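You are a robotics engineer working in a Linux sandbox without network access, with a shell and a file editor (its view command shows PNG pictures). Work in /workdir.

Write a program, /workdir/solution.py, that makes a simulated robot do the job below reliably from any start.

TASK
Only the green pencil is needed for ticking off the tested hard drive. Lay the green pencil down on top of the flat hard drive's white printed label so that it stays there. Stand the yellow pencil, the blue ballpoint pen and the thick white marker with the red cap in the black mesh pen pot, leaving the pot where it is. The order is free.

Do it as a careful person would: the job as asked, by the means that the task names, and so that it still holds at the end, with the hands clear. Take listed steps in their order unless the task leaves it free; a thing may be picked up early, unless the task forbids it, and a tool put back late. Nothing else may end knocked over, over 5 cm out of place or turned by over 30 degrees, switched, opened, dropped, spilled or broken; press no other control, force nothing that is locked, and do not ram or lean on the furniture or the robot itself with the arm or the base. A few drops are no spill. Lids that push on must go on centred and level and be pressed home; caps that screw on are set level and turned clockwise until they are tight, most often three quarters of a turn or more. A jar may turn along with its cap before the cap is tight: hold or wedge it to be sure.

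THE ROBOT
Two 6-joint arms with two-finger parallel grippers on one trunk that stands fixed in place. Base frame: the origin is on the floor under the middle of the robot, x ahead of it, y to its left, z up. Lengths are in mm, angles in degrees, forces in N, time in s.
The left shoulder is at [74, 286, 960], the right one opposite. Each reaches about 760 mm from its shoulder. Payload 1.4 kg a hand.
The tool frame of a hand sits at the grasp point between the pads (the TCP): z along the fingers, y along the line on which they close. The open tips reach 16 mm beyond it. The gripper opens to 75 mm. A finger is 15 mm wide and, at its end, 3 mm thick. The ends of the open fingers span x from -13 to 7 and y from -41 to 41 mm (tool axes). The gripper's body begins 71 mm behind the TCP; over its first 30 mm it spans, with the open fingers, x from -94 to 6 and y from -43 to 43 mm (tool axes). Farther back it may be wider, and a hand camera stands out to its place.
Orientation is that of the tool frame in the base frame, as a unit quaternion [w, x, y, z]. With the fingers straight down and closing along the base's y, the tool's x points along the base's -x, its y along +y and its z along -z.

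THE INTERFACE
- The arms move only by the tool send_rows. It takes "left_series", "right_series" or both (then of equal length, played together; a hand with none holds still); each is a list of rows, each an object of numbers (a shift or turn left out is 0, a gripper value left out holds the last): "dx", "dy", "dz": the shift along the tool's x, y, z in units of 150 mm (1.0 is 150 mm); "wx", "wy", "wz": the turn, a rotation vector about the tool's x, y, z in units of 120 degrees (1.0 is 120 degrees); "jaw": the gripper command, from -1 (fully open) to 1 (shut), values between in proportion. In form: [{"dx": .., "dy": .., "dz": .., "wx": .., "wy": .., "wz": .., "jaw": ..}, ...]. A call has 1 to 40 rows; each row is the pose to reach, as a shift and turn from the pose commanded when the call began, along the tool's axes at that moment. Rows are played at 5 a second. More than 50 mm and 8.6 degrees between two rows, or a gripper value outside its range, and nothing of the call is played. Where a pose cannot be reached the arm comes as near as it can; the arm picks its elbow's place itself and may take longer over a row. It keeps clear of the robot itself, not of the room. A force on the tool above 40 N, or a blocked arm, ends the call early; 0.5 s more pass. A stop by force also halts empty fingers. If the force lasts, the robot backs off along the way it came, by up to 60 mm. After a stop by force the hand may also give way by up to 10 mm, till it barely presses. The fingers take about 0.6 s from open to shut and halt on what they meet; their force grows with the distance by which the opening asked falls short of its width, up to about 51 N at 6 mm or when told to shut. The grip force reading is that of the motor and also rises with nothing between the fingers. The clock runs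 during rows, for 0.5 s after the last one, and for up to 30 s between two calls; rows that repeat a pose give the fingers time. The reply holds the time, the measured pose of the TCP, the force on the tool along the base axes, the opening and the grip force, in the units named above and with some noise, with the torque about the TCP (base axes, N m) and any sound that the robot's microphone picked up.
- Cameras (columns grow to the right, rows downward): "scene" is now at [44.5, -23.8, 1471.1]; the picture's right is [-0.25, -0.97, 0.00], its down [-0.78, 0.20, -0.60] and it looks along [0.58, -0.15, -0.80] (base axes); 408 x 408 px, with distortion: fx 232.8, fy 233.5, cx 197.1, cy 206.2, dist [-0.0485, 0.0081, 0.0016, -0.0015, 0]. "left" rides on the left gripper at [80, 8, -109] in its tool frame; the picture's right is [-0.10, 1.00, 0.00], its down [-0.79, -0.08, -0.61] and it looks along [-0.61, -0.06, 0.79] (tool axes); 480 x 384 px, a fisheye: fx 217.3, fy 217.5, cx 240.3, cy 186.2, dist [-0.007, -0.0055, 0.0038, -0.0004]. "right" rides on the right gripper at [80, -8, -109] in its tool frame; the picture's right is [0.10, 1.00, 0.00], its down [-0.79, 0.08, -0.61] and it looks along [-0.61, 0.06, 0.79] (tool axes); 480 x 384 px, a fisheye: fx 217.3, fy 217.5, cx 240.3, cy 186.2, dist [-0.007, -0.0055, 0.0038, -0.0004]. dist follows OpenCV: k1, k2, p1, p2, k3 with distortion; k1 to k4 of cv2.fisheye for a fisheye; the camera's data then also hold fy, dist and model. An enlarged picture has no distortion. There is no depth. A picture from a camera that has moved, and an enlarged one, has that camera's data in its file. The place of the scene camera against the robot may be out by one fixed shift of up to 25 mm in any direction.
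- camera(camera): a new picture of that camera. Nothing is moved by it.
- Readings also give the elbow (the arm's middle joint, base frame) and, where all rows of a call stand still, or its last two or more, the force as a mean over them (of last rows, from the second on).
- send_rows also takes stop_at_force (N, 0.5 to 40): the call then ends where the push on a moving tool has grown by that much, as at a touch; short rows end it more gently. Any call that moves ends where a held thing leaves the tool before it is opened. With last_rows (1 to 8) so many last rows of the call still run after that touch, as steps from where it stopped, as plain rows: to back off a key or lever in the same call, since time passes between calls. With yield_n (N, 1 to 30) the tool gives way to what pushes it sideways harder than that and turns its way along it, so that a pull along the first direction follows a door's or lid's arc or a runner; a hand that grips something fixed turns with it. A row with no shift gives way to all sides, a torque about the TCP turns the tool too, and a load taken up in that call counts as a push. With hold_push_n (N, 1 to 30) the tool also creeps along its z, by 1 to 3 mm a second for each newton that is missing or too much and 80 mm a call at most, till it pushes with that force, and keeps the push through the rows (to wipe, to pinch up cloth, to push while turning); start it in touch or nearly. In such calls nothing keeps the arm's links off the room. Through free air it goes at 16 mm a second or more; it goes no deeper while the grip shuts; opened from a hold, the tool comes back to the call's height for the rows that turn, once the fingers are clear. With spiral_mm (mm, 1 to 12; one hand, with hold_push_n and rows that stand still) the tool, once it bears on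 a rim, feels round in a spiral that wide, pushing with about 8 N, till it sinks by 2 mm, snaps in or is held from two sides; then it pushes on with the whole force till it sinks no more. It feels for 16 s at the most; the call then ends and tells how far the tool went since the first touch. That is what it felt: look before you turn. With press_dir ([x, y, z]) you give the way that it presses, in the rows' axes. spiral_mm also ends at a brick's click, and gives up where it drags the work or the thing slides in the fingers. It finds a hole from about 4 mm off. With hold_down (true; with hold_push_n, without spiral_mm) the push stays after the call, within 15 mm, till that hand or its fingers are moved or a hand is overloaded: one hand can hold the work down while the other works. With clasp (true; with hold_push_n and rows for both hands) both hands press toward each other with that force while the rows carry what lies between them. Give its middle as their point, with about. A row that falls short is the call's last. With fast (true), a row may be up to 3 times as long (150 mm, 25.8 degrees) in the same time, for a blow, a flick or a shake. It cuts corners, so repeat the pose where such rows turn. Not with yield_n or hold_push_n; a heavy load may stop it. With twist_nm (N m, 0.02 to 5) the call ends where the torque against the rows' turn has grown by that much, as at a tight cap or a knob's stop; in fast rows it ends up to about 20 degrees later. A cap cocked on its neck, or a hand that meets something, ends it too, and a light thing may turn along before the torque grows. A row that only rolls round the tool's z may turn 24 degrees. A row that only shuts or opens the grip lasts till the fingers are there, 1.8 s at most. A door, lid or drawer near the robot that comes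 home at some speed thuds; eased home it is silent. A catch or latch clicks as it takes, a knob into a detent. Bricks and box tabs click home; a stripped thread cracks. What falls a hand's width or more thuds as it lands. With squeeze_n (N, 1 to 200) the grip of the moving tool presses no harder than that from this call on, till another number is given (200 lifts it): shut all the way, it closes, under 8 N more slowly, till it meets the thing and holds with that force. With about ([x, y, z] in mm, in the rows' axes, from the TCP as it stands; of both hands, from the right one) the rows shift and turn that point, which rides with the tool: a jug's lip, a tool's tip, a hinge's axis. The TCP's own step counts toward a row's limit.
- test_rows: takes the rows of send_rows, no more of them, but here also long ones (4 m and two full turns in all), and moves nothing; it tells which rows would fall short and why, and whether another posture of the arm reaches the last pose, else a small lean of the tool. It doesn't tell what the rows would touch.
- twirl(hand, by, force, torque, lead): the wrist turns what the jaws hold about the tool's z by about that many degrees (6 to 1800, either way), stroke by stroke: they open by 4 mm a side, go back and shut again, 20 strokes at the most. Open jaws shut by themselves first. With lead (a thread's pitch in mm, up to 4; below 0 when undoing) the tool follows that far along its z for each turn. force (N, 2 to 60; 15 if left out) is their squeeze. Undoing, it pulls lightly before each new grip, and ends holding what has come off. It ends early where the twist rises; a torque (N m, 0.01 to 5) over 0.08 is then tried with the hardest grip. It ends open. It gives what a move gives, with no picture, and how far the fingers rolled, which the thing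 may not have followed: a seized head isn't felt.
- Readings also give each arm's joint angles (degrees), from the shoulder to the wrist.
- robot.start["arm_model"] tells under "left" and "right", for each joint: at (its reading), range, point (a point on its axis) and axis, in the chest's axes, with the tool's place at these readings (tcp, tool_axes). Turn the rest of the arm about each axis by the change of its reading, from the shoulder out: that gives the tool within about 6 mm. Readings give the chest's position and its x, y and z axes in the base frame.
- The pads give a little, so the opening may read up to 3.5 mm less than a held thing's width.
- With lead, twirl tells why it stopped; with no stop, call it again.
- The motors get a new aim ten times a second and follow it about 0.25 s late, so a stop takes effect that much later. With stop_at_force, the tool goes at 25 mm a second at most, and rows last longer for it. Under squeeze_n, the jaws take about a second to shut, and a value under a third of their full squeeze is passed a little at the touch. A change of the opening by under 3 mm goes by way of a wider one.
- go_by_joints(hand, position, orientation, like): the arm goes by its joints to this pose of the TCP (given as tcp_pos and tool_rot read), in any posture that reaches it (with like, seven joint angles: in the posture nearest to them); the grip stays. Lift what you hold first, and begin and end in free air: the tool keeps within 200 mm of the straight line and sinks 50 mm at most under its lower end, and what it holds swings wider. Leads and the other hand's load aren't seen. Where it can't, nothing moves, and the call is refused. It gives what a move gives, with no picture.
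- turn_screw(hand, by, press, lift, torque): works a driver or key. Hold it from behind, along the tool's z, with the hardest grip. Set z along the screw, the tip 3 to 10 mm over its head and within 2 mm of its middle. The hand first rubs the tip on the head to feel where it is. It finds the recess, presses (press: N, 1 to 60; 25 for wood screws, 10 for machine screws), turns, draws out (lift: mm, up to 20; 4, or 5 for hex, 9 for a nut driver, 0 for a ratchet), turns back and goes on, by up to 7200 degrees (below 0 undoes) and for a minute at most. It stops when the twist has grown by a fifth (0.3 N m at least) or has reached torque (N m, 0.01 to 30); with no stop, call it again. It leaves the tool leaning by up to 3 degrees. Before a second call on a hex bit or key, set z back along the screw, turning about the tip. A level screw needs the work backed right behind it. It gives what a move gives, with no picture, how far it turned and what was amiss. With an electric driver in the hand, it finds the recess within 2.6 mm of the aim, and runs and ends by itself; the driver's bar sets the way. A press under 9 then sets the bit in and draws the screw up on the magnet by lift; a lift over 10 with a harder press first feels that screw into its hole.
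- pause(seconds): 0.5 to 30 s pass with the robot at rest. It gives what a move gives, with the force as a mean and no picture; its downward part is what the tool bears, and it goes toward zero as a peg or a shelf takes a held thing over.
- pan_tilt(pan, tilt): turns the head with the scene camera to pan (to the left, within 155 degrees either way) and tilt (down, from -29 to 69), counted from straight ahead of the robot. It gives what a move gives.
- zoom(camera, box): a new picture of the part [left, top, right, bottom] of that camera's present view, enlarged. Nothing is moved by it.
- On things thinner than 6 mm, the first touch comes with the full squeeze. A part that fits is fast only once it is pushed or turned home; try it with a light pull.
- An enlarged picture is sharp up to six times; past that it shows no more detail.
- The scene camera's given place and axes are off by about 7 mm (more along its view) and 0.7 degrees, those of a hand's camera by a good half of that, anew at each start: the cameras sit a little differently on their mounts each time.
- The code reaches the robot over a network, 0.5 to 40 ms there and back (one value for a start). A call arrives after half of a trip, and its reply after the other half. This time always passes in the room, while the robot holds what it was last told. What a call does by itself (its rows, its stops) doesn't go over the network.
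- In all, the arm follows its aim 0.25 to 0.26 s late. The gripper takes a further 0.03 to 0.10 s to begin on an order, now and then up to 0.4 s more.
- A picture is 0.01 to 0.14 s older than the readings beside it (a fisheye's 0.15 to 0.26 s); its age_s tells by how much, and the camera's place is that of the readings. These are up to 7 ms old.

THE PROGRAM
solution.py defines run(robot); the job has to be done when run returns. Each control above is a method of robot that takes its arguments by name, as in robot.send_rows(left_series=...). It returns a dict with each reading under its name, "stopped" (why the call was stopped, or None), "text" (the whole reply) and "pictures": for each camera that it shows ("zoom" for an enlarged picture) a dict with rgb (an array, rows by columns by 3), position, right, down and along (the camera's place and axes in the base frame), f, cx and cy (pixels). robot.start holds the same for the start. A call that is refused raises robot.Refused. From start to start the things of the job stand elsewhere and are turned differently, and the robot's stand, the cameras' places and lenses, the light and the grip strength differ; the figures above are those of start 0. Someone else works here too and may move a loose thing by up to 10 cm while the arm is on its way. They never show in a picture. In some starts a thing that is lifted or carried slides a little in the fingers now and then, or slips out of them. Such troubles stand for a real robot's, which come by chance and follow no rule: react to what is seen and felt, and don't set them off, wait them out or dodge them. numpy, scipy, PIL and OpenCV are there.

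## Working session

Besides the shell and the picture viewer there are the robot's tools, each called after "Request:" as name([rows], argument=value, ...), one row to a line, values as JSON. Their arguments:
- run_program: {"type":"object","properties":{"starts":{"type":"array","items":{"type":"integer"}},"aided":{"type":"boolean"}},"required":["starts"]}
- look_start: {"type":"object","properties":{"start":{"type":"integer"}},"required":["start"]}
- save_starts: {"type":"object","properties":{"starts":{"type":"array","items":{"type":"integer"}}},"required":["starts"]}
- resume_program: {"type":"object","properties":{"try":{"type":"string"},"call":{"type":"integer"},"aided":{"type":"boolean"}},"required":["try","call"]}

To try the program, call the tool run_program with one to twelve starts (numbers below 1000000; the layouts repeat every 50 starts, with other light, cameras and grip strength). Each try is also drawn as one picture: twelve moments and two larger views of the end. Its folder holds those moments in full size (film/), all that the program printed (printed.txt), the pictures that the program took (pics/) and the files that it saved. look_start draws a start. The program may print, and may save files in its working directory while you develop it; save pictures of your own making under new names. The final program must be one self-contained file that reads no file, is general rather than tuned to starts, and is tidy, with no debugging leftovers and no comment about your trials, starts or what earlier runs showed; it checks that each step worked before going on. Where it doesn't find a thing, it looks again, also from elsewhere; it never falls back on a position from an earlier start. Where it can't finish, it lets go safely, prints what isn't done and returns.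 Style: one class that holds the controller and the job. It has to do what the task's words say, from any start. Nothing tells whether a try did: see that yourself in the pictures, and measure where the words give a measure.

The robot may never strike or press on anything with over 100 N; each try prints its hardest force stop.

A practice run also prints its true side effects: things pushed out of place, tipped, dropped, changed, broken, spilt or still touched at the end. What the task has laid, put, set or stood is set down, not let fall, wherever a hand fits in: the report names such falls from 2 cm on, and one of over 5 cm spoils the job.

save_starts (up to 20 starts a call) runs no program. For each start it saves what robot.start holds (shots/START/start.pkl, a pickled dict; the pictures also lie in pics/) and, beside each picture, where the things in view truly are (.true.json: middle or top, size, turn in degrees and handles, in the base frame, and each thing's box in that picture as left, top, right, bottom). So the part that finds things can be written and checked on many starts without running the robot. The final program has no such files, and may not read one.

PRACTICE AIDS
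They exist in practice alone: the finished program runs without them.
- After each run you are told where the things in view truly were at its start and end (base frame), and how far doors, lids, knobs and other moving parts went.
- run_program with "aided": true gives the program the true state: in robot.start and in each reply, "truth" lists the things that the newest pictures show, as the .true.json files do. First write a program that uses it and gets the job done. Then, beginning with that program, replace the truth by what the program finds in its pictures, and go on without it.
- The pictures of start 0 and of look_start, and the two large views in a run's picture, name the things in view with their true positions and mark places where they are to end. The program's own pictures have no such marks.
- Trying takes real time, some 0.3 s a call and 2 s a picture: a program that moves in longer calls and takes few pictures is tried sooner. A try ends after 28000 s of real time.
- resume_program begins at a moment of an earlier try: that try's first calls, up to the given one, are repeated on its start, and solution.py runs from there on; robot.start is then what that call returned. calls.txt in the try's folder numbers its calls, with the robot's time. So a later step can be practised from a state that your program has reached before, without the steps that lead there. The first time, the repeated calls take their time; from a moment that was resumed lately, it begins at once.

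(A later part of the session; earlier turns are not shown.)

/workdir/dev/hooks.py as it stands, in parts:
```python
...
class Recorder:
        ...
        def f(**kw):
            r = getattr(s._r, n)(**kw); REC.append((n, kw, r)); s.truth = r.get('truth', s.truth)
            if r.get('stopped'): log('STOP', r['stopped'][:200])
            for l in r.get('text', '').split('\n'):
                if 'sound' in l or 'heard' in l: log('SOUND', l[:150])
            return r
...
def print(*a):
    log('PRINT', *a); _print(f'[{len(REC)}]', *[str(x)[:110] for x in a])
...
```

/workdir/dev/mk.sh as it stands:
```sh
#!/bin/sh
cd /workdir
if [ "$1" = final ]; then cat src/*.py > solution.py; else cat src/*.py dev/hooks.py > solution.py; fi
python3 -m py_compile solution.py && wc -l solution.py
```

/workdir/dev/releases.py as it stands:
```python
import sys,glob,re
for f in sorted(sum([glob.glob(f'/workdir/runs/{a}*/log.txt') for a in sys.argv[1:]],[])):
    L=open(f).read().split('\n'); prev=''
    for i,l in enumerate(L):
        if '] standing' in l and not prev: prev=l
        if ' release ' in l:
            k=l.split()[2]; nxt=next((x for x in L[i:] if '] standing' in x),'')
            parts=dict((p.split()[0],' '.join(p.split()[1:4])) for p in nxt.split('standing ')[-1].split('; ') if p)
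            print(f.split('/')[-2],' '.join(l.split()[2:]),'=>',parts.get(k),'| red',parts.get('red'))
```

```bash
cd /workdir && grep -v "look \(left\|right\)" runs/032_start34/log.txt | cut -c1-200 | head -48; python dev/releases.py 032 | grep -v marker; awk '{print $1,$2,$4}' runs/030_start39/calls.txt | awk '{printf "%s:%s ", $1, substr($3,1,4)}' | tr ' ' '\n' | grep -v send | tr '\n' ' ' | cut -c1-1500
```

```text
[15] mount left [-3.6  0.4  3. ]
[16] mount right [-0.5  2.1 -2.5]
[16] survey lift -10 pot [544.7  94.9 760. ] label 0.75 {'blue': 0.81, 'marker': 0.94, 'yellow': 0.65, 'green': 0.74} 7s
[23] standing red 0.86 15@22>29@20 8deg ; black 0.32 20@-160>31@-160 7deg 
[25] PLAN blue right 1 pitch -30.0 restage skew 15 10s
[28]   seen blue 0.88 [-0.1 -0.4  0. ] -0.3
[28] PRINT Trying again: the blue ballpoint pen is out of this grip's reach
[45] survey lift -10 pot [544.7  94.9 760. ] label 0.76 {'blue': 0.81, 'marker': 0.94, 'yellow': 0.65, 'green': 0.74} 4s
[45] PLAN blue left 1 pitch -45.0 restage skew 15 9s
[48]   seen blue 0.88 [ 1.4 -1.8  0. ] -0.3
[58] touch [ 0.1 -0.4 -0. ] [ 0.3 -0.  -0.2] F [-3.5, 2.8, 3.1] lag 11.3
[59] grip 11.3 23.4
[76] touch [ 1.2  0.3 -1.7] [-0.3 -0.4  0.3] F [-0.7, -0.1, 2.7] lag 6.5
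[91] survey lift -10 pot [544.7  94.9 760. ] label 0.75 {'blue': 0.84, 'marker': 0.94, 'yellow': 0.65, 'green': 0.74} 4s
[91] PLAN blue left 1 pitch -10.0  skew 0 4s
[94]   seen blue 0.82 [ 3.8 -4.2  0. ] -1.0
[107] touch [ 0.6  0.7 -7. ] [0.2 0.  0.1] F [-2.1, 0.1, 2.9] lag 6.9
[108] grip 11.5 23.7
[109]   insertion cost 6.3 gap 5 az -76 tilt 90 way [ 0.  -0.1  1. ]
[110] STOP stopped in row 10 (left hand): the held thing left the tool; the commanded pose is now the measured one
[110] PRINT Trying again: the left hand has lost the blue ballpoint pen
[127] survey lift -10 pot [544.7  94.9 760. ] label 0.75 {'blue': 0.83, 'marker': 0.94, 'yellow': 0.65, 'green': 0.74} 5s
[134] standing black 0.32 20@-160>31@-160 7deg ; red 0.86 15@22>29@20 8deg 
[136] PLAN blue left -1 pitch 29.0  skew 0 4s
[139]   seen blue 0.85 [-0.3  0.5  0. ] 0.6
[153] touch [ 0.4  0.1 -8.5] [-0.3  0.1 -0. ] F [0.0, 0.2, 3.0] lag 7.7
[154] grip 8.4 39.4
[155]   insertion cost 5.2 gap 6 az -34 tilt 71 way [-0.1  0.1  1. ]
[161] VIEW REJECTED [ 455.6 -304.   993. ] [-2.  -8.4  0. ]
[167] held blue 0.71 [0.78, 0.79, 0.81] shift [-3.2  1.4 -5.9] 2.9deg 
[167]   insertion cost 4.9 gap 6 az -34 tilt 69 way [-0.1  0.1  1. ]
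[191] touch [  2.5  -1.1 -13.1] [-0.4 -0.8 -0.4] F [1.1, 0.2, 0.8] lag 5.8
[191]   release blue 1@112>20@143 11deg 
[207] survey lift -10 pot [544.7  94.9 760. ] label 0.76 {'marker': 0.94, 'yellow': 0.65, 'green': 0.74} 4s
[214] standing black 0.32 20@-160>31@-160 7deg ; red 0.90 15@22>29@20 8deg ; blue 0.50 3@180>31@146 17deg 
[216] PLAN marker left 1 pitch -38.0 restage skew 0 8s
[219]   seen marker 0.83 [  5.3 -12.3   0. ] 0.2
[232] touch [ 1.2 -0.4 -3.9] [0.1 0.2 0.3] F [-3.1, -0.2, 2.8] lag 9.7
[233] grip 19.2 20.9
[247] touch [ 3.8 -3.6 10.2] [-0.8 -0.7 -0.1] F [1.4, -1.0, 0.6] lag 6.3
[262] survey lift -10 pot [544.7  94.9 760. ] label 0.74 {'marker': 0.92, 'yellow': 0.65, 'green': 0.74} 4s
[262] PLAN marker right 1 pitch 0.0  skew 0 3s
[265]   seen marker 0.96 [-0.6  0.   0. ] 1.2
[277] touch [ 0.2 -0.2 -5.8] [-0.2 -0.  -0.3] F [-1.4, -0.2, 2.6] lag 7.9
[278] grip 16.1 21.4
[279]   insertion cost 0.1 gap 9 az 86 tilt 91 way [ 0. -0.  1.]
[289] held marker 0.68 [0.75, 0.57, 0.8] shift [ 3.  -3.5 -6.1] 0.3deg 
[289]   insertion cost 0.5 gap 10 az 86 tilt 91 way [ 0. -0.  1.]
032_start33 blue 5@-37>24@-52 12deg => 0.66 5@-62>32@-43 16deg | red 0.84 17@54>31@46 9deg
032_start33 yellow 20@-5>29@-5 5deg => 0.68 22@0>33@-1 6deg | red 0.65 17@54>31@46 9deg
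032_start34 blue 1@112>20@143 11deg => 0.50 3@180>31@146 17deg | red 0.90 15@22>29@20 8deg
032_start34 yellow 19@68>30@71 7deg => 0.59 17@77>32@82 9deg | red 0.78 16@20>29@20 8deg
032_start38 blue 4@29>20@43 10deg => 0.73 8@90>30@42 15deg | red 0.93 22@-79>32@-72 7deg
032_start38 yellow 19@-18>30@-18 7deg => 0.54 21@-9>33@-10 7deg | red 0.76 22@-79>32@-72 7deg
032_start39 blue 3@-99>26@-101 14deg => 0.71 3@-90>30@-94 16deg | red 0.84 17@17>31@19 9deg
032_start39 yellow 21@-41>29@-44 5deg => 0.62 22@-26>34@-38 8deg | red 0.70 17@17>31@19 9deg
3:pan_ 4:came 5:zoom 6:zoom 7:zoom 8:zoom 9:zoom 10:zoom 11:zoom 12:zoom 13:zoom 14:zoom 15:zoom 16:zoom 17:zoom 19:came 20:zoom 22:came 23:zoom 28:came 45:came 61:pan_ 62:came 63:zoom 64:zoom 65:zoom 66:zoom 67:zoom 68:zoom 69:zoom 70:zoom 71:zoom 72:zoom 75:came 93:zoom 95:came 96:zoom 98:came 99:zoom 126:pan_ 127:came 128:zoom 129:zoom 130:zoom 131:zoom 132:zoom 133:zoom 134:zoom 135:zoom 136:zoom 137:zoom 138:zoom 140:came 141:zoom 143:came 144:zoom 149:came 164:zoom 166:came 167:zoom 169:came 170:zoom 181:go_b 183:go_b 186:pan_ 187:came 188:zoom 189:zoom 190:zoom 191:zoom 192:zoom 193:zoom 194:zoom 195:zoom 196:zoom 197:zoom 198:zoom 200:came 201:zoom 203:came 204:zoom 208:zoom 210:came 211:zoom 213:came 214:zoom 237:pan_ 238:came 239:zoom 240:zoom 241:zoom 242:zoom 243:zoom 244:zoom 245:zoom 246:zoom 247:zoom 248:zoom 249:zoom 251:came 252:zoom 254:came 255:zoom 260:came 284:zoom 286:came 287:zoom 289:came 290:zoom 316:pan_ 317:came 318:zoom 319:zoom 320:zoom 321:zoom 322:zoom 323:zoom 324:zoom 325:zoom 326:zoom 327:zoom 328:zoom 330:came 331:zoom 333:came 334:zoom 339:came 356:came 372:pan_ 373:came 374:zoom 375:zoom 376:zoom 377:zoom 378:zoom 379:zoom 380:zoom 381:zoom 382:zoom 383:zoom 
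```

```bash
cd /workdir/runs/030_start39 && ls pics | grep -E "^(139|14[0-6]|16[4-9]|17[01]|199|20[0-5]).*png" | tr '\n' ' '; sed -n '168,184p' calls.txt | tr '\n' ';'; cd /workdir; P=runs/030_start39/pics; python - <<'EOF'
import cv2,glob,numpy as np
P='/workdir/runs/030_start39/pics/'
def im(n):
    i=cv2.imread(glob.glob(P+f'{n:03d}_*.png')[0]); i=(255*(i/255.)**.7).astype(np.uint8); return cv2.resize(i,(400,400))
cv2.imwrite('/tmp/p.png',np.vstack([np.hstack([im(n+1) for n in row]) for row in ([138,141,144],[164,167,170],[198,201,204])]))
EOF
```

```text
164_zoom.png 167_right.png 168_zoom.png 168 274.0 s send_rows;169 274.1 s camera;170 275.6 s zoom;171 277.8 s send_rows;172 278.9 s send_rows;173 280.1 s send_rows;174 281.2 s send_rows;175 282.3 s send_rows;176 283.5 s send_rows;177 284.6 s send_rows;178 285.9 s send_rows;179 287.1 s send_rows;180 290.0 s send_rows;181 290.8 s go_by_joints;182 291.7 s send_rows;183 292.4 s go_by_joints;184 296.8 s send_rows;Traceback (most recent call last):
  File "<stdin>", line 5, in <module>
  File "<stdin>", line 4, in im
IndexError: list index out of range
```

View /tmp/p.png

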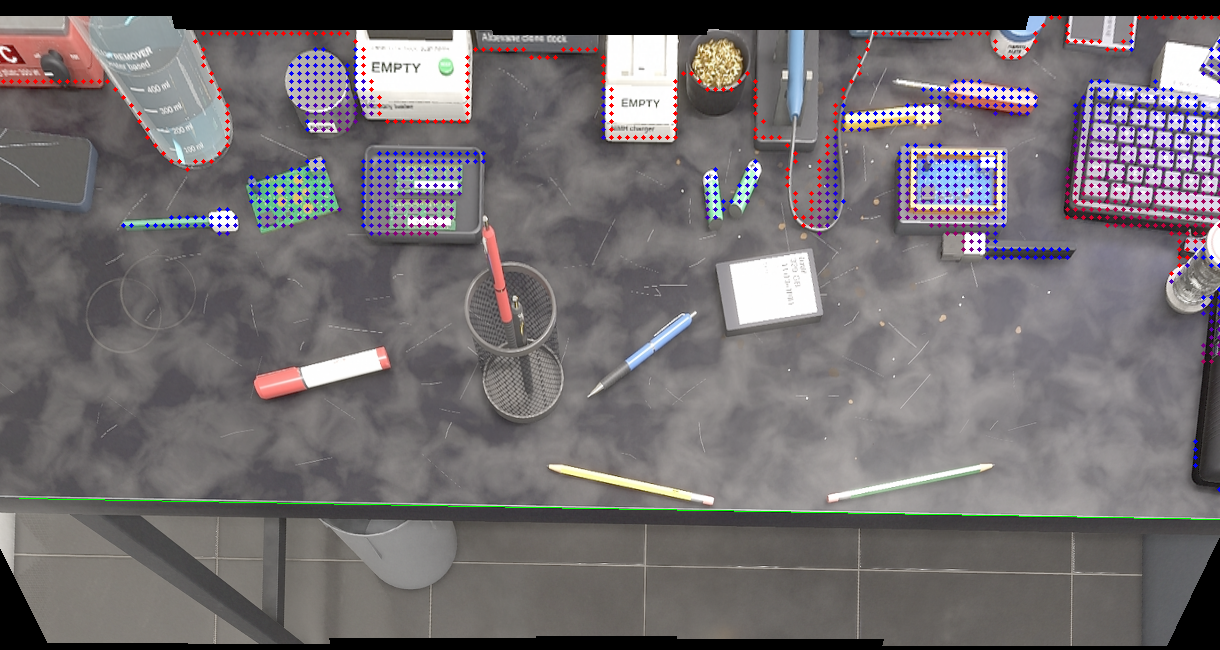

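```bash
cd /workdir/runs/030_start39 && ls pics/*.png | sed 's/pics.//; s/.png//' | awk -F_ '$1>90' | tr '\n' ' '; ls film; python - <<'EOF'
import cv2,glob,numpy as np
P='/workdir/runs/030_start39/pics/'
fs=[f for f in sorted(glob.glob(P+'*.png')) if 136<=int(f.split('/')[-1][:3])<=215][:12]
print([f.split('/')[-1] for f in fs])
def im(f):
    i=cv2.imread(f); i=(255*(i/255.)**.7).astype(np.uint8); i=cv2.resize(i,(330,330)); cv2.putText(i,f.split('/')[-1],(5,15),0,.5,(0,255,255)); return i
I=[im(f) for f in fs]; I+=[I[0]*0]*(-len(I)%4)
cv2.imwrite('/tmp/p.png',np.vstack([np.hstack(I[k:k+4]) for k in range(0,len(I),4)]))
EOF
```

```text
111_zoom 113_left 114_zoom 117_left 118_zoom 150_scene 151_zoom 152_zoom 153_zoom 154_zoom 155_zoom 156_zoom 157_zoom 158_zoom 159_zoom 160_zoom 161_zoom 163_left 164_zoom 167_right 168_zoom 174_left 191_zoom 193_right 194_zoom 197_right 198_zoom 217_scene 218_zoom 219_zoom 220_zoom 221_zoom 222_zoom 223_zoom 224_zoom 225_zoom 226_zoom 227_zoom 228_zoom 230_right 231_zoom 233_right 234_zoom 239_zoom 241_right 242_zoom 244_right 245_zoom 271_scene 272_zoom 273_zoom 274_zoom 275_zoom 276_zoom 277_zoom 278_zoom 279_zoom 280_zoom 281_zoom 282_zoom 284_left 285_zoom 287_right 288_zoom 294_right 320_zoom 322_left 323_zoom 325_left 326_zoom 354_scene 355_zoom 356_zoom 357_zoom 358_zoom 359_zoom 360_zoom 361_zoom 362_zoom 363_zoom 364_zoom 365_zoom 367_left 368_zoom 370_right 371_zoom 377_right 395_right 412_scene 413_zoom 414_zoom 415_zoom 416_zoom 417_zoom 418_zoom 419_zoom 420_zoom 421_zoom 422_zoom 00_0s.png
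01_26s.png
02_67s.png
03_93s.png
04_123s.png
05_163s.png
06_203s.png
07_257s.png
08_302s.png
09_373s.png
10_489s.png
11_577s.png
['150_scene.png', '151_zoom.png', '152_zoom.png', '153_zoom.png', '154_zoom.png', '155_zoom.png', '156_zoom.png', '157_zoom.png', '158_zoom.png', '159_zoom.png', '160_zoom.png', '161_zoom.png']
```

View /tmp/p.png

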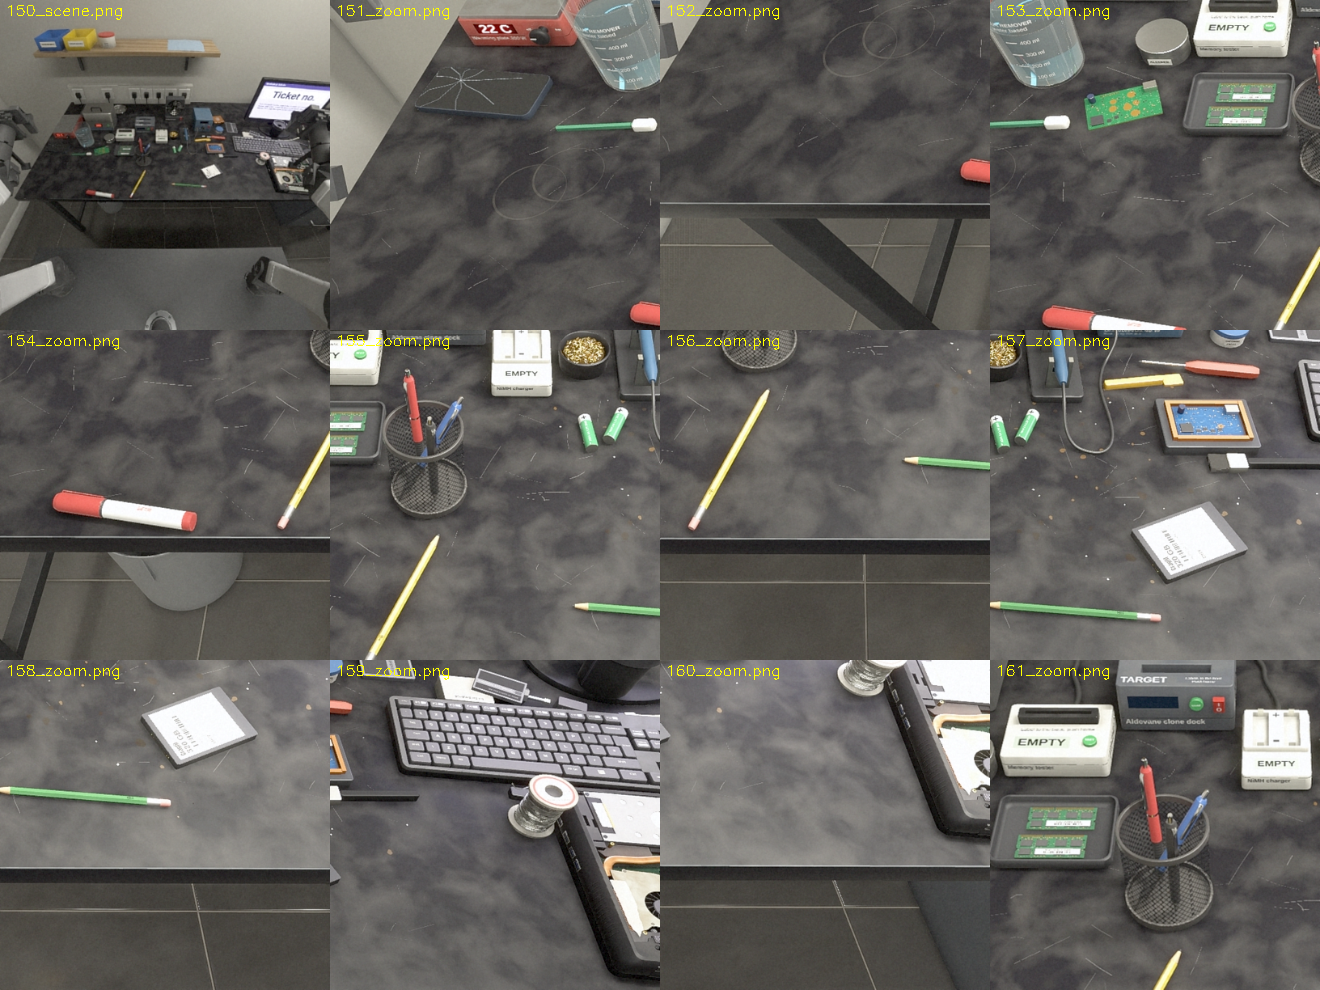

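```bash
cd /workdir && cat > dev/pics.py <<'EOF'
import cv2,glob,numpy as np,sys
P=f'/workdir/runs/{sys.argv[1]}/pics/'
def im(n):
    f=glob.glob(P+f'{int(n):03d}_*.png')[0]; i=cv2.imread(f); i=(255*(i/255.)**.7).astype(np.uint8); i=cv2.resize(i,(330,330)); cv2.putText(i,f.split('/')[-1],(5,15),0,.5,(0,255,255)); return i
I=[im(f) for f in sys.argv[2:]]; I+=[I[0]*0]*(-len(I)%4)
cv2.imwrite('/tmp/p.png',np.vstack([np.hstack(I[k:k+4]) for k in range(0,len(I),4)]))
EOF
python dev/pics.py 030_start39 111 114 118 161 164 168 191 194 198 228 231 234
```

```text
(no output)
```

View /tmp/p.png

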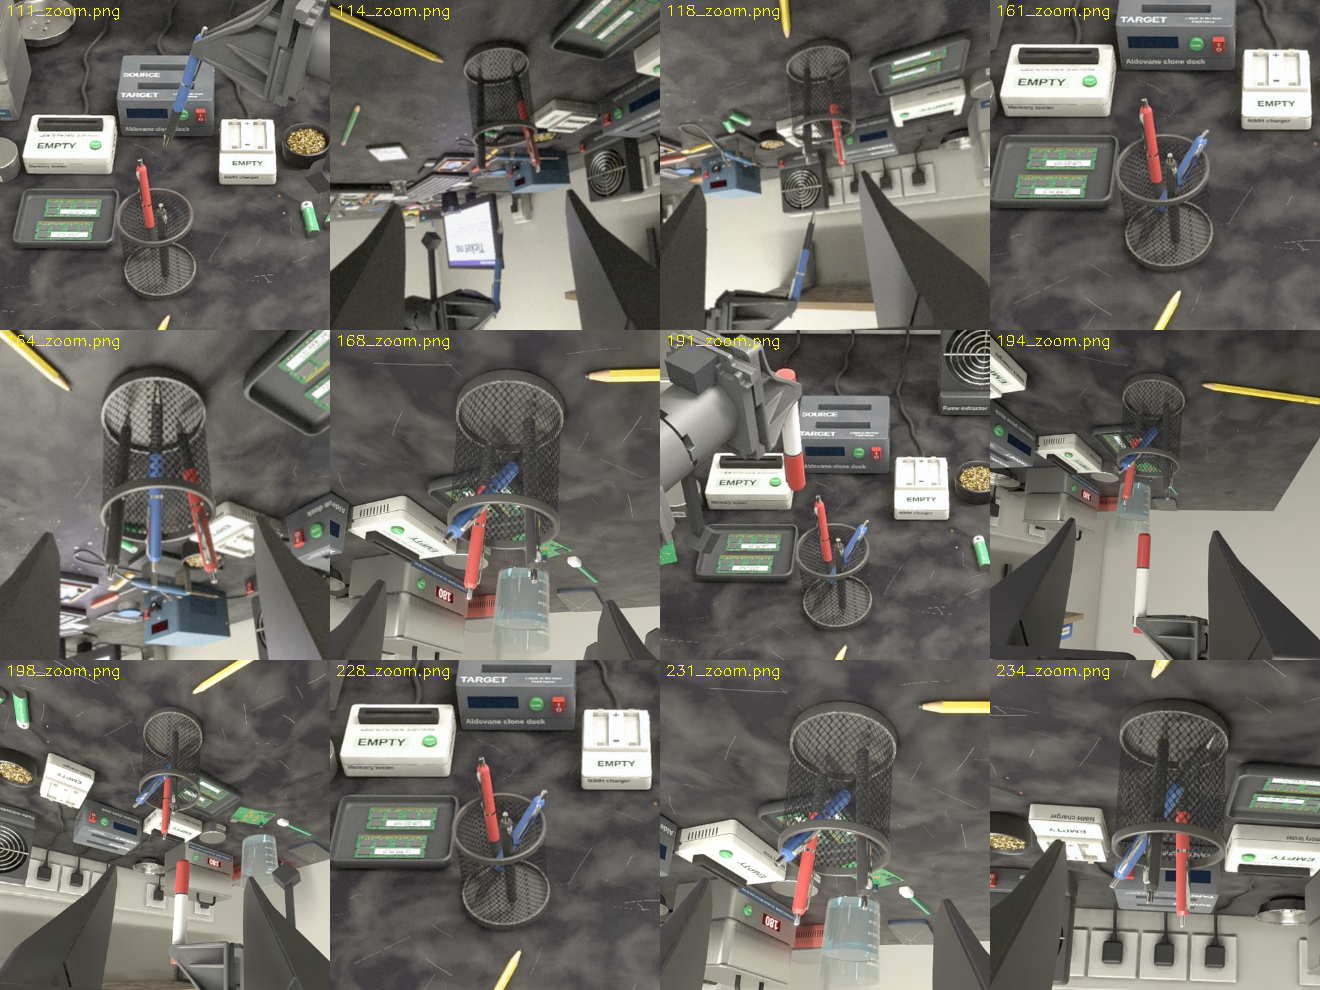

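```bash
cd /workdir && cat dev/exp_release.py dev/mk_exp.sh dev/exp_show.py; for r in 015 016 017 029 032; do python dev/releases.py $r 2>/dev/null | grep " blue "; done | awk '{print $3,$4,$7,$8}' | sed 's/[@>]/ /g; s/deg//g' | python -c "
import sys,numpy as np
R=[]
for l in sys.stdin:
    try: v=list(map(float,l.split()))
    except: continue
    if len(v)!=10: continue
    f0=v[0]*np.exp(1j*np.radians(v[1])); t0=v[2]*np.exp(1j*np.radians(v[3])); f1=v[5]*np.exp(1j*np.radians(v[6])); t1=v[7]*np.exp(1j*np.radians(v[8]))
    u=t0/abs(t0); a=f0/u; b=f1/u; d=np.degrees(np.angle(t1/u))
    R.append((round(a.real),round(a.imag),round(abs(t0)),round(b.real),round(b.imag),round(d)))
print('foot0 r,t top0 | foot1 r,t drift')
print(' ; '.join('%d,%d %d|%d,%d %d'%r for r in sorted(R)))
"
```

```text
# ---- experiment: repeated releases of the yellow pencil (aided)
import json, time, traceback
class Rec:
    def __init__(s, robot): s._r = robot; s.start = robot.start; s.Refused = robot.Refused; s.truth = robot.start.get('truth', [])
    def __getattr__(s, n):
        def f(**kw):
            r = getattr(s._r, n)(**kw); s.truth = r.get('truth', s.truth); return r
        return f
def run(robot):
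    global SQUEEZE
    j = PenTidier(Rec(robot)); rng = np.random.default_rng(int(abs(robot.start['left_tcp_pos'][0]) * 977 + abs(robot.start['right_force'][0]) * 1e4))
    K = 'blue' if rng.random() < BLUE_SHARE else 'yellow'; FACTORS = ALL_FACTORS[K]; L, RAD = PENS[K]['length'], PENS[K]['radius']; ROOM = 37 - RAD; LOW = 845.5 if K == 'yellow' else 829.5
    j.grips_tried['yellow', 'left', 1] = j.grips_tried['yellow', 'right', 1] = 30 * (rng.random() < END_SHARE)
    for _ in range(6):
        try:
            j.take_stock()
            if not any(j.held.values()):
                j.tries[K] += 0.3; j.pick(j.plan(K))
            hand = next(h for h in OTHER if j.held[h]); grip = j.held[hand]; j.deliver(hand)
            if K in j.standing: break
        except RuntimeError as e:
            print(e)
            for _ in range(2):
                with suppress(Exception): j.recover(); break
    az = bearing(j.pose(hand)[1][:, 2]); j.park(OTHER[hand])
    for _ in range(5):
        j.watch(hand, j.pot_space(175), [])
        if {'pen pot', 'pencil'} <= {t['name'] for t in j.robot.truth} and sum(t['name'] == 'pen' for t in j.robot.truth) >= 3: break
    if not any(t['name'] == 'pen pot' for t in j.robot.truth) or K not in j.standing: print('no pot'); return
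    def true(name, near): return min((t for t in j.robot.truth if t['name'] == name and 'centre' in t), key=lambda t: np.linalg.norm(np.array(t['centre']) - near))
    off = j.pot + 49 * UP - true('pen pot', j.pot)['centre']; pot0 = j.pot.copy()
    def pens(): return [t for t in j.robot.truth if t['name'] == 'pen' and np.linalg.norm((np.array(t['centre']) + off - j.pot)[:2]) < 200 and t['centre'][2] > 800]
    RES = sorted([np.array(t['centre']) for t in pens()], key=lambda c: np.linalg.norm(c + off - j.standing[K]['centre']))[1:]
    def pencil():
        if K == 'yellow': return true('pencil', j.pot + 120 * UP - off)
        from itertools import permutations
        P = min(permutations(pens()), key=lambda P: sum(np.linalg.norm(P[i]['centre'] - RES[i]) for i in range(len(RES))))
        RES[:] = [np.array(P[i]['centre']) for i in range(len(RES))]; return P[-1]
    def resting():
        t = pencil(); th = np.radians(np.arange(2, 40, 0.25)); top = 764 + L * np.cos(th) + 4.7 * np.sin(th)
        th = th[np.argmin((top - t['foot_top_z'][1]) ** 2 + (764 + L / 2 * np.cos(th) - t['centre'][2]) ** 2 + 0.3 * ((np.degrees(th) - guess) / 4) ** 2 * (t['centre'][2] > LOW))]
        up = np.cos(th) * UP - grip['end'] * np.sin(th) * level(np.array(t['yaw']))
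        return np.array(t['centre']) + off, up
    guess = 10; out = []; t0 = time.time(); grip0 = dict(grip)
    pitch = np.arcsin(grip['direction'][2] * grip['end']); station = abs(PENS[K]['grips'][grip['end'] == -1] - L / 2)
    red = bearing(j.standing['red']['centre'] - j.pot)
    end = grip['end']
    def make(pitch, depth):
        d = end * np.array([np.cos(np.radians(pitch)), 0, np.sin(np.radians(pitch))]); point = np.array([-2, 0, depth])
        return dict(grip0, point=point, direction=d, centre=point + end * station * d)
    def put(grip, centre, up, az):
        return holding_poses(grip, centre, -end * up, level(np.array(az)))
    def cost(grip, centre, up, azs, rise=165):
        tcp, axes = holding_poses(grip, centre[None], np.tile(-end * up, (len(azs), 1)), level(azs))
        c = np.max([j.reach_cost(hand, tcp + k * UP, axes) for k in (0, rise)], 0)
        return c + 5 * shortfall(j.clearance(hand, tcp, axes, hand_balls(30), j.obstacles(hand)), 12, 0)
    azs = np.arange(-130, 131, 6.); troubles = 0; del j.standing[K]
    def calibrate(grip, b):
        seen = []
        for k in (0, 1):
            tcp, axes = j.pose(hand); t = pencil(); seen.append((axes, t['yaw']))
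            if k == 0:
                grip['centre'] = axes.T @ (np.array(t['centre']) + off - tcp); u = -end * axes @ grip['direction']
                pivot = np.array(t['centre']) + off - 30 * u; want = unit(UP + 0.2 * level(bearing(u) + 75 * SIDE[0]))
                spin = turn(np.degrees(np.cross(u, want))); j.slide(hand, (pivot + spin @ (tcp - pivot), spin @ axes))
        d0 = grip['direction']; e1 = unit(np.cross(d0, [0, 1, 0])); e2 = np.cross(d0, e1)
        x = least_squares(lambda x: [*[np.cross(level(np.array(y)), a @ unit(d0 + x[0] * e1 + x[1] * e2))[2] / 0.004 for a, y in seen], *(x / 0.06)], [0, 0]).x
        grip['direction'] = unit(d0 + x[0] * e1 + x[1] * e2)
    def recentre(grip):
        tcp, axes = j.pose(hand); grip['centre'] = axes.T @ (np.array(pencil()['centre']) + off - tcp)
    SIDE = [1]; near = False
    while time.time() - t0 < BUDGET and troubles < 12:
      try:
        f = {k: v[rng.integers(len(v))] for k, v in FACTORS.items()}
        j.pot = np.array(true('pen pot', j.pot - off)['centre']) + off - 49 * UP; j.pot[2] = BENCH_Z
        for extra in (0, 4, 8):
            if j.held[hand]: break
            centre, up = resting()
            if centre[2] < 800: troubles = 99; raise RuntimeError('dropped')
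            near = near and centre[2] > LOW and extra == 0
            table = np.array([cost(make(p, 12), centre, up, azs) + (p / 25) ** 2 + np.abs(azs - az) / (5 if near else 100) for p in (-30, -20, -10, 0, 10, 20, 30)])
            pi, ai = np.unravel_index(table.argmin(), table.shape); az = azs[ai]; grip = make(10 * pi - 30, f['depth'] - extra)
            if not np.isfinite(table.min()): troubles = 99; raise RuntimeError('no regrip')
            goal = put(grip, centre, up, az)
            if near: j.set_opening(hand, 30)
            else: j.shift(hand, 40 * UP); j.travel(hand, [(goal[0] + 80 * up, goal[1])], 30)
            for k in (35, 12, 0): j.slide(hand, (goal[0] + k * up, goal[1]))
            j.set_opening(hand, 0)
            if 5 < j.opening(hand) < 11:
                j.held[hand] = grip; grip['depth'] = f['depth'] - extra; break
            j.set_opening(hand, 30); j.shift(hand, 80 * UP)
        else: raise RuntimeError('missed')
        near = near and rng.random() < 0.85 and abs((bearing(centre - j.pot) - red) % 180 - 90) < 40
        j.shift(hand, 150 * up * [0.5, 0.5, 1] + 10 * UP if not near else 25 * UP, 14)
        for _ in range(50):
            b = red + rng.choice([90, -90]) + rng.uniform(-25, 25)
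            if near and level(np.array(b)) @ (centre - j.pot) < 0: b += 180
            o = level(np.array(b))[:2]; side = level(np.array(b + 90))[:2]
            c, u = standing_pose(K, j.pot, f['foot'] * o + rng.normal(0, 1.8, 2), (ROOM - f['gap']) * o)
            table = cost(grip, c, u, azs, 185) + np.abs(azs - az) / (5 if near else 100) + rng.uniform(0, 0.5, len(azs))
            if table.min() < 5: break
        az = azs[table.argmin()]; way = UP + SLANT * (u / u[2] - UP); goal = put(grip, c, u, az)
        if near:
            recentre(grip); SIDE[0] = np.sign(np.sin(np.radians(b - bearing(up)))) or 1
            j.slide(hand, (put(grip, c, u, az)[0] + 25 * UP - 8 * level(np.array(b)), goal[1]))
        else:
            j.travel(hand, [(goal[0] + 185 * way, goal[1])]); j.come_down(hand, goal, [160], way)
        calibrate(grip, b)
        for k in ((40, 25) if near else (150, 100, 60, 25)):
            recentre(grip); goal = put(grip, c, u, az); j.come_down(hand, goal, [k], way)
        recentre(grip); goal = put(grip, c, u, az)
        j.touch_down(hand, goal, [12, 5], way)
        before = pencil(); tcp, axes = j.pose(hand); w = j.opening(hand); force = j.now[hand + '_grip_force']
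        cen = np.array(before['centre']) + off; u = -end * axes @ grip['direction']; guess = np.degrees(np.arctan2(ROOM - f['foot'], 94))
        foot, top = (on_plane(cen, u, z) - j.pot for z in (POT_FLOOR, POT_RIM))
        j.held[hand] = None; j.set_opening(hand, 2 * (RAD + f['slack'])); after = pencil(); sink = (j.pose(hand)[0] - tcp).tolist()
        j.shift(hand, 55 * UP); j.robot.pause(seconds=1.5); final = pencil(); near = True
        out.append(dict(f, kind=K, depth=grip['depth'], squeeze=25, lift=0, end=end, az=float(az), b=float(b), foot_xy=foot[:2].tolist(), top_xy=top[:2].tolist(), before=before, after=after, final=final, width=w, force=force, sink=sink, pot=(j.pot - off).tolist(), fingers=axes[:, 2].tolist(),
                        potyaw=true('pen pot', j.pot - off)['yaw'], others=[t for t in j.robot.truth if t['name'] == 'pen' and t['centre'][2] > 800]))
        json.dump(out, open('exp.json', 'w'), default=float)
      except Exception as e:
        troubles += 1; near = False; open('troubles.txt', 'a').write(traceback.format_exc())
        with suppress(Exception): j.recover()
    print(K, len(out), 'releases,', sum(o['final']['centre'][2] < LOW for o in out), 'slid; end', end, 'troubles', troubles)
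#!/bin/bash
cd /workdir; dev/mk.sh final >/dev/null; cat dev/exp_release.py >> solution.py; echo "$1" >> solution.py
import sys,glob,json,numpy as np
def load(runs):
    for f in sorted(sum([glob.glob(f'/workdir/runs/{a}*/exp.json') for a in runs],[])):
        for o in json.load(open(f)): o['run']=f.split('/')[-2]; yield o
ang=lambda v:np.degrees(np.arctan2(v[1],v[0])); wrap=lambda a:(a+180)%360-180
if __name__=='__main__':
  R=[]
  for o in load(sys.argv[2:]):
    if o.get('kind','yellow')!=sys.argv[1]: continue
    lean=lambda k:o[k]['yaw']+(180 if o['end']==1 else 0)
    c=np.array(o['before']['centre'])-o['pot']; b=ang(c); top=np.array(o['top_xy']); foot=np.array(o['foot_xy']); out=top/np.linalg.norm(top)
    st=lambda k:f"z{o[k]['foot_top_z'][1]:.0f} @{wrap(ang(np.array(o[k]['centre'])-o['pot'])-b):.0f} y{wrap(lean(k)-b):.0f}"
    R.append((foot@out,f"{o['run'][9:]} e{o['end']} sl{o['slack']} rel{wrap(b-o['az']):.0f} foot {foot@out:.0f},{out[0]*foot[1]-out[1]*foot[0]:.0f} top {np.linalg.norm(top):.0f} bot{o['before']['foot_top_z'][0]:.0f} | {st('before')} | {st('after')} | {st('final') if o['final']!=o['after'] else ''} {''.join('-d'[int(t['centre'][2]<830)] for t in o['others'])} {'SLID' if o['final']['centre'][2]<(845 if o.get('kind')!='blue' else 829) else ''}"))
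  for r in sorted(R): print(r[1])
foot0 r,t top0 | foot1 r,t drift
0,-3 24|2,-4 9 ; 0,-2 25|0,-3 -9 ; 1,-1 20|2,2 3 ; 1,0 25|1,-1 20 ; 1,1 25|3,3 -2 ; 1,3 25|3,6 4 ; 2,-2 25|3,-2 0 ; 2,0 25|0,-2 -3 ; 2,0 25|0,-1 -18 ; 2,1 25|-2,-4 9 ; 2,1 25|3,1 -2 ; 2,4 25|3,1 -15 ; 3,-1 26|2,1 12 ; 3,0 26|0,4 13 ; 3,0 26|3,1 7 ; 3,0 26|11,0 -4 ; 3,1 20|-1,-1 8 ; 3,1 20|4,-4 -4 ; 3,3 26|11,14 -2 ; 4,-1 20|5,6 -1 ; 4,-1 26|2,-2 24 ; 4,-1 27|2,-1 13 ; 4,-1 27|3,2 -4 ; 4,-1 27|4,-1 0 ; 4,-1 27|5,0 27 ; 4,-1 28|2,-1 24 ; 4,0 21|5,0 -4 ; 4,0 23|5,0 -30 ; 4,0 27|0,-4 -25 ; 4,1 27|7,4 -18 ; 4,2 26|6,2 -3 ; 5,-2 27|1,-3 -15 ; 5,-1 27|2,-1 16 ; 5,-1 27|4,2 5 ; 5,-1 28|7,-1 69 ; 5,0 21|-1,-5 5 ; 5,0 21|3,0 -4 ; 5,1 21|6,1 0 ; 5,1 24|5,-1 9 ; 5,1 24|6,-2 -7 ; 5,3 28|-2,4 -28 ; 6,-1 21|5,-3 -15 ; 6,0 28|3,5 -16 ; 6,0 29|16,11 -1 ; 6,1 24|4,-3 8 ; 6,1 27|10,-2 -1 ; 6,3 25|-7,34 -69 ; 7,-1 22|9,2 11 ; 7,-1 27|27,3 -16 ; 7,0 28|1,-2 -14 ; 7,0 29|6,-1 -8 ; 7,0 29|6,1 -1
```

```bash
cd /workdir && python dev/exp_show.py blue 0 | wc -l; for r in 024 025 026 027 028; do f=$(ls -d runs/${r}_* | head -1); tail -1 $f/solution.py | cut -c1-300; ls -d runs/${r}_* | tr '\n' ' '; echo; done; python dev/exp_show.py blue 0 | head -40
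```

```text
3
END_SHARE=0.3; BUDGET=500; FACTORS=dict(foot=(7,10,13,16,19),gap=(4,6,9),slack=(3,8),depth=(12,))
runs/024_start16 runs/024_start21 runs/024_start25 
END_SHARE=0.15; BLUE_SHARE=0.45; BUDGET=800; ALL_FACTORS=dict(yellow=dict(foot=(17,19,21,23),gap=(4,6,8),slack=(3,8),depth=(12,)),blue=dict(foot=(2,6,10,14,18),gap=(4,7),slack=(3,8),depth=(11,)))
runs/025_start10 runs/025_start16 runs/025_start17 runs/025_start2 runs/025_start21 runs/025_start25 runs/025_start26 runs/025_start29 
END_SHARE=0.15; BLUE_SHARE=0.45; BUDGET=900; ALL_FACTORS=dict(yellow=dict(foot=(17,19,21,23),gap=(4,6,8),slack=(3,8),depth=(12,)),blue=dict(foot=(2,6,10,14,18),gap=(4,7),slack=(3,8),depth=(11,)))
runs/026_start10 runs/026_start16 runs/026_start2 runs/026_start21 runs/026_start25 runs/026_start29 
END_SHARE=0.15; BLUE_SHARE=1; BUDGET=900; ALL_FACTORS=dict(yellow=dict(foot=(17,19,21,23),gap=(4,6,8),slack=(3,8),depth=(12,)),blue=dict(foot=(2,6,10,14,18),gap=(4,7),slack=(3,8),depth=(11,)))
runs/027_start10 runs/027_start29 
END_SHARE=0.15; BLUE_SHARE=0; BUDGET=1100; ALL_FACTORS=dict(yellow=dict(foot=(17,19,21,23),gap=(4,6,8),slack=(3,8),depth=(12,)))
runs/028_start10 runs/028_start16 runs/028_start21 runs/028_start25 
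10 e1 sl8 rel-57 foot 10,2 top 25 bot763 | z905 @0 y-8 | z905 @0 y-8 |  --d 
10 e1 sl3 rel155 foot 19,-0 top 27 bot764 | z906 @0 y2 | z906 @1 y10 | z886 @58 y101 d-d SLID
10 e1 sl8 rel-60 foot 23,1 top 27 bot764 | z906 @0 y-20 | z906 @-2 y-18 | z905 @-11 y-42 --d 
```

```bash
cd /workdir && for s in 33 38 39; do echo "== $s"; python - $s <<'EOF'
import sys
L=[l.split() for l in open(f'/workdir/runs/030_start{sys.argv[1]}/calls.txt')]
L=[(int(l[0]),float(l[1]),l[3]) for l in L if l[0].isdigit()]
for k,(n,t,c) in enumerate(L):
    if c=='pan_tilt' and k>30 and k<260:
        prev=[x[2] for x in L[k-38:k]]
        print(n,'zoom' in prev[:16],' '.join(f'{L[i][0]}:{L[i][1]-L[i-1][1]:.1f}' for i in range(k-8,k)))
EOF
done
cat > solution.py <<'EOF'
import numpy as np
def run(robot):
    def show(tag):
        r = robot.camera(camera="scene"); T = r.get("truth", [])
        pot = [t for t in T if t["name"] == "pen pot"]
        c = np.array(pot[0]["centre"]) if pot else np.zeros(3)
        print(tag, [((np.array(t["centre"]) - c).round(1).tolist(), t.get("yaw"), t.get("tilt"), t.get("foot_top_z")) for t in T if t["name"] == "pen" and t["centre"][2] > 800])
    s = robot.start
    hand = "left" if s["left_gripper_width"] < 30 else "right"
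    print(hand, s[hand + "_tcp_pos"], s[hand + "_tool_rot"], s[hand + "_gripper_width"], s[hand + "_force"])
    show("held")
    robot.send_rows(**{hand + "_series": [dict(jaw=1 - 2 * 16 / 75)] * 3}); show("open")
    robot.pause(seconds=2); show("later")
EOF
```

```text
== 33
60 True 52:0.9 53:0.9 54:0.9 55:0.9 56:1.0 57:1.5 58:2.3 59:3.3
121 True 113:0.9 114:0.9 115:1.0 116:1.0 117:1.3 118:2.3 119:4.1 120:3.9
176 True 168:0.9 169:0.9 170:0.9 171:0.9 172:1.0 173:1.3 174:2.3 175:5.5
239 True 231:0.9 232:0.9 233:0.9 234:1.0 235:1.5 236:2.3 237:4.1 238:4.0
== 38
58 True 50:0.9 51:0.9 52:1.0 53:0.9 54:0.9 55:1.4 56:2.3 57:4.1
120 True 112:0.9 113:0.9 114:1.0 115:0.9 116:1.1 117:2.3 118:4.6 119:3.5
190 True 182:1.0 183:0.9 184:0.9 185:0.9 186:1.4 187:2.3 188:4.5 189:3.6
260 True 252:0.9 253:0.9 254:0.9 255:1.0 256:1.1 257:2.3 258:4.6 259:3.3
== 39
61 True 53:0.9 54:1.0 55:0.9 56:0.9 57:1.0 58:1.3 59:2.4 60:5.3
126 True 118:0.9 119:1.0 120:0.9 121:0.9 122:1.4 123:2.3 124:3.4 125:4.7
186 False 178:1.3 179:1.2 180:2.9 181:0.8 182:0.9 183:0.7 184:4.4 185:4.3
237 True 229:0.9 230:0.9 231:1.0 232:0.9 233:1.3 234:2.4 235:3.9 236:3.8
```

Request:
resume_program(try="030_start39", call=121, aided=true)

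```text
start 39: the program ran to its end; ended at 194 s after 5 calls; force stops 0; side effects: pot of pens pen1 is still touched; picture: runs/033_start39/film.png
truly, at the start (base frame, mm): pencil middle [477.0, -146.0, 764.0], turned 85.0 degrees; hard drive middle [563.0, -278.0, 764.0], turned 113.0 degrees; pencil middle [489.0, 111.0, 764.0], turned -22.0 degrees; pot of pens top [635.0, 92.0, 764.0], turned 82.0 degrees; pen middle [589.0, -80.0, 765.0], turned 166.0 degrees; marker pen middle [424.0, 291.0, 769.0], turned 81.0 degrees; laptop fan wheel middle [499.0, -654.0, 785.0], turned to 0.0 degrees (shut 0.0, open 360.0); pen middle [609.0, 82.0, 835.0], turned 18.0 degrees; pen pot middle [635.0, 92.0, 809.0], turned 82.0 degrees; pen middle [661.0, 104.0, 835.0], turned -158.0 degrees; memory module middle [493.0, -790.0, 782.0], turned -96.0 degrees; memory module middle [503.0, -791.0, 786.0], turned -96.0 degrees; solder reel middle [638.0, -568.0, 793.0], turned -90.0 degrees; drive caddy middle [616.0, -694.0, 785.0], turned -96.0 degrees; laptop lid middle [534.0, -784.0, 764.0], turned to -0.0 degrees (shut 0.0, open 130.0); laptop middle [533.0, -784.0, 780.0], turned -96.0 degrees
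truly, at the end (base frame, mm): pencil middle [477.0, -146.0, 764.0], turned 85.0 degrees; hard drive middle [563.0, -278.0, 764.0], turned 113.0 degrees; pencil middle [489.0, 111.0, 764.0], turned -22.0 degrees; pot of pens top [635.0, 92.0, 764.0], turned 82.0 degrees; pen middle [627.0, 72.0, 832.0], turned 95.0 degrees; marker pen middle [424.0, 291.0, 769.0], turned 81.0 degrees; pen middle [609.0, 82.0, 835.0], turned 18.0 degrees; pen middle [661.0, 104.0, 834.0], turned -158.0 degrees; pen pot middle [635.0, 92.0, 809.0], turned 82.0 degrees; memory module middle [696.0, 212.0, 765.0], turned -90.0 degrees; antistatic tray middle [715.0, 210.0, 767.0], turned -90.0 degrees; memory module middle [734.0, 206.0, 765.0], turned -90.0 degrees; first contact spring middle [821.0, 6.0, 787.0], slid to -0.0 (shut 0.0, open 2.0); cell charger middle [830.0, -10.0, 776.0], turned -90.0 degrees; memory test key middle [820.0, 184.0, 791.0], slid to -0.0 (shut 0.0, open 2.0); drive dock switch middle [870.0, 51.0, 799.0], turned to -12.0 degrees (shut -12.0, open 12.0)
truly, parts that move: laptop fan wheel turns from 0 (shut) to 360 (open) degrees: 0 at the start, 0 to 0 on the way, 0 at the end; laptop lid turns from 0 (shut) to 130 (open) degrees: -0 at the start, -0 to -0 on the way, -0 at the end; brass wool slides from 0 (shut) to 11 (open) mm: -0 at the start, -0 to -0 on the way, -0 at the end; first control key slides from 0 (shut) to 3 (open) mm: -0 at the start, -0 to -0 on the way, -0 at the end; space key slides from 0 (shut) to 3 (open) mm: -0 at the start, -0 to -0 on the way, -0 at the end; first contact spring slides from 0 (shut) to 2 (open) mm: -0 at the start, -0 to -0 on the way, -0 at the end; memory test key slides from 0 (shut) to 2 (open) mm: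 -0 at the start, -0 to -0 on the way, -0 at the end; drive dock switch turns from -12 (shut) to 12 (open) degrees: -12 at the start, -12 to -12 on the way, -12 at the end
right [635.5, 50.2, 870.8] [0.562, -0.353, 0.601, 0.445] 9.0 [-4.4, -1.7, 1.6]
held [([-9.0, -17.0, 24.0], 95.0, 104, [762.0, 903.0]), ([-26.0, -10.0, 26.0], 18.0, 91, [763.0, 906.0]), ([26.0, 12.0, 26.0], -158.0, 83, [763.0, 906.0])]
open [([-8.0, -20.0, 23.0], 95.0, 107, [762.0, 901.0]), ([-26.0, -10.0, 26.0], 18.0, 91, [763.0, 906.0]), ([26.0, 12.0, 26.0], -158.0, 83, [763.0, 906.0])]
later [([-8.0, -20.0, 23.0], 95.0, 107, [762.0, 901.0]), ([-26.0, -10.0, 26.0], 18.0, 91, [763.0, 906.0]), ([26.0, 12.0, 25.0], -158.0, 83, [763.0, 906.0])]
```

Request:
resume_program(try="030_start38", call=115, aided=true)

```text
start 38: the program ran to its end; ended at 185 s after 5 calls; force stops 0; side effects: none; picture: runs/034_start38/film.png
truly, at the start (base frame, mm): pencil middle [515.0, -206.0, 764.0], turned 106.0 degrees; hard drive middle [615.0, -201.0, 764.0], turned 74.0 degrees; pencil middle [453.0, 66.0, 764.0], turned 89.0 degrees; pot of pens top [597.0, 161.0, 764.0], turned -11.0 degrees; pen middle [645.0, 71.0, 765.0], turned -173.0 degrees; marker pen middle [447.0, 373.0, 769.0], turned 71.0 degrees; pen middle [588.0, 188.0, 835.0], turned -75.0 degrees; pen middle [608.0, 134.0, 835.0], turned 109.0 degrees; laptop fan wheel middle [499.0, -604.0, 785.0], turned to 0.0 degrees (shut 0.0, open 360.0); pen pot middle [597.0, 161.0, 809.0], turned -11.0 degrees; memory module middle [494.0, -740.0, 782.0], turned -96.0 degrees; solder reel middle [638.0, -518.0, 793.0], turned -90.0 degrees; memory module middle [504.0, -741.0, 786.0], turned -96.0 degrees; drive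 caddy middle [617.0, -644.0, 785.0], turned -96.0 degrees; laptop lid middle [534.0, -734.0, 764.0], turned to -0.0 degrees (shut 0.0, open 130.0); laptop middle [533.0, -734.0, 780.0], turned -96.0 degrees
truly, at the end (base frame, mm): pencil middle [515.0, -206.0, 764.0], turned 106.0 degrees; hard drive middle [615.0, -201.0, 764.0], turned 74.0 degrees; pencil middle [453.0, 66.0, 764.0], turned 89.0 degrees; pot of pens top [597.0, 161.0, 764.0], turned -11.0 degrees; pen middle [600.0, 166.0, 822.0], turned -130.0 degrees; marker pen middle [447.0, 373.0, 769.0], turned 71.0 degrees; pen middle [589.0, 188.0, 835.0], turned -75.0 degrees; pen middle [608.0, 134.0, 834.0], turned 109.0 degrees; pen pot middle [597.0, 161.0, 809.0], turned -11.0 degrees; memory module middle [696.0, 262.0, 765.0], turned -90.0 degrees; antistatic tray middle [715.0, 260.0, 767.0], turned -90.0 degrees; memory module middle [734.0, 256.0, 765.0], turned -90.0 degrees; rechargeable cell middle [716.0, -36.0, 767.0], turned -82.0 degrees; memory tester middle [840.0, 270.0, 780.0], turned -90.0 degrees; green circuit board middle [716.0, 398.0, 765.0], turned -71.0 degrees; cell charger middle [830.0, 40.0, 776.0], turned -90.0 degrees
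truly, parts that move: laptop fan wheel turns from 0 (shut) to 360 (open) degrees: 0 at the start, 0 to 0 on the way, 0 at the end; laptop lid turns from 0 (shut) to 130 (open) degrees: -0 at the start, -0 to -0 on the way, -0 at the end; space key slides from 0 (shut) to 3 (open) mm: -0 at the start, -0 to -0 on the way, -0 at the end; first control key slides from 0 (shut) to 3 (open) mm: -0 at the start, -0 to -0 on the way, -0 at the end; brass wool slides from 0 (shut) to 11 (open) mm: -0 at the start, -0 to -0 on the way, -0 at the end
left [611.4, 172.4, 885.1] [0.666, -0.214, 0.681, 0.217] 11.0 [-1.0, 0.2, 2.6]
held [([13.0, 14.0, 25.0], -131.0, 87, [763.0, 905.0]), ([-8.0, 27.0, 26.0], -75.0, 91, [763.0, 906.0]), ([11.0, -27.0, 25.0], 109.0, 83, [763.0, 906.0])]
open [([3.0, 5.0, 13.0], -130.0, 68, [759.0, 884.0]), ([-8.0, 27.0, 26.0], -75.0, 91, [763.0, 906.0]), ([11.0, -27.0, 25.0], 109.0, 83, [763.0, 906.0])]
later [([3.0, 5.0, 13.0], -130.0, 68, [759.0, 884.0]), ([-8.0, 27.0, 26.0], -75.0, 91, [763.0, 906.0]), ([11.0, -27.0, 25.0], 109.0, 83, [763.0, 906.0])]
```

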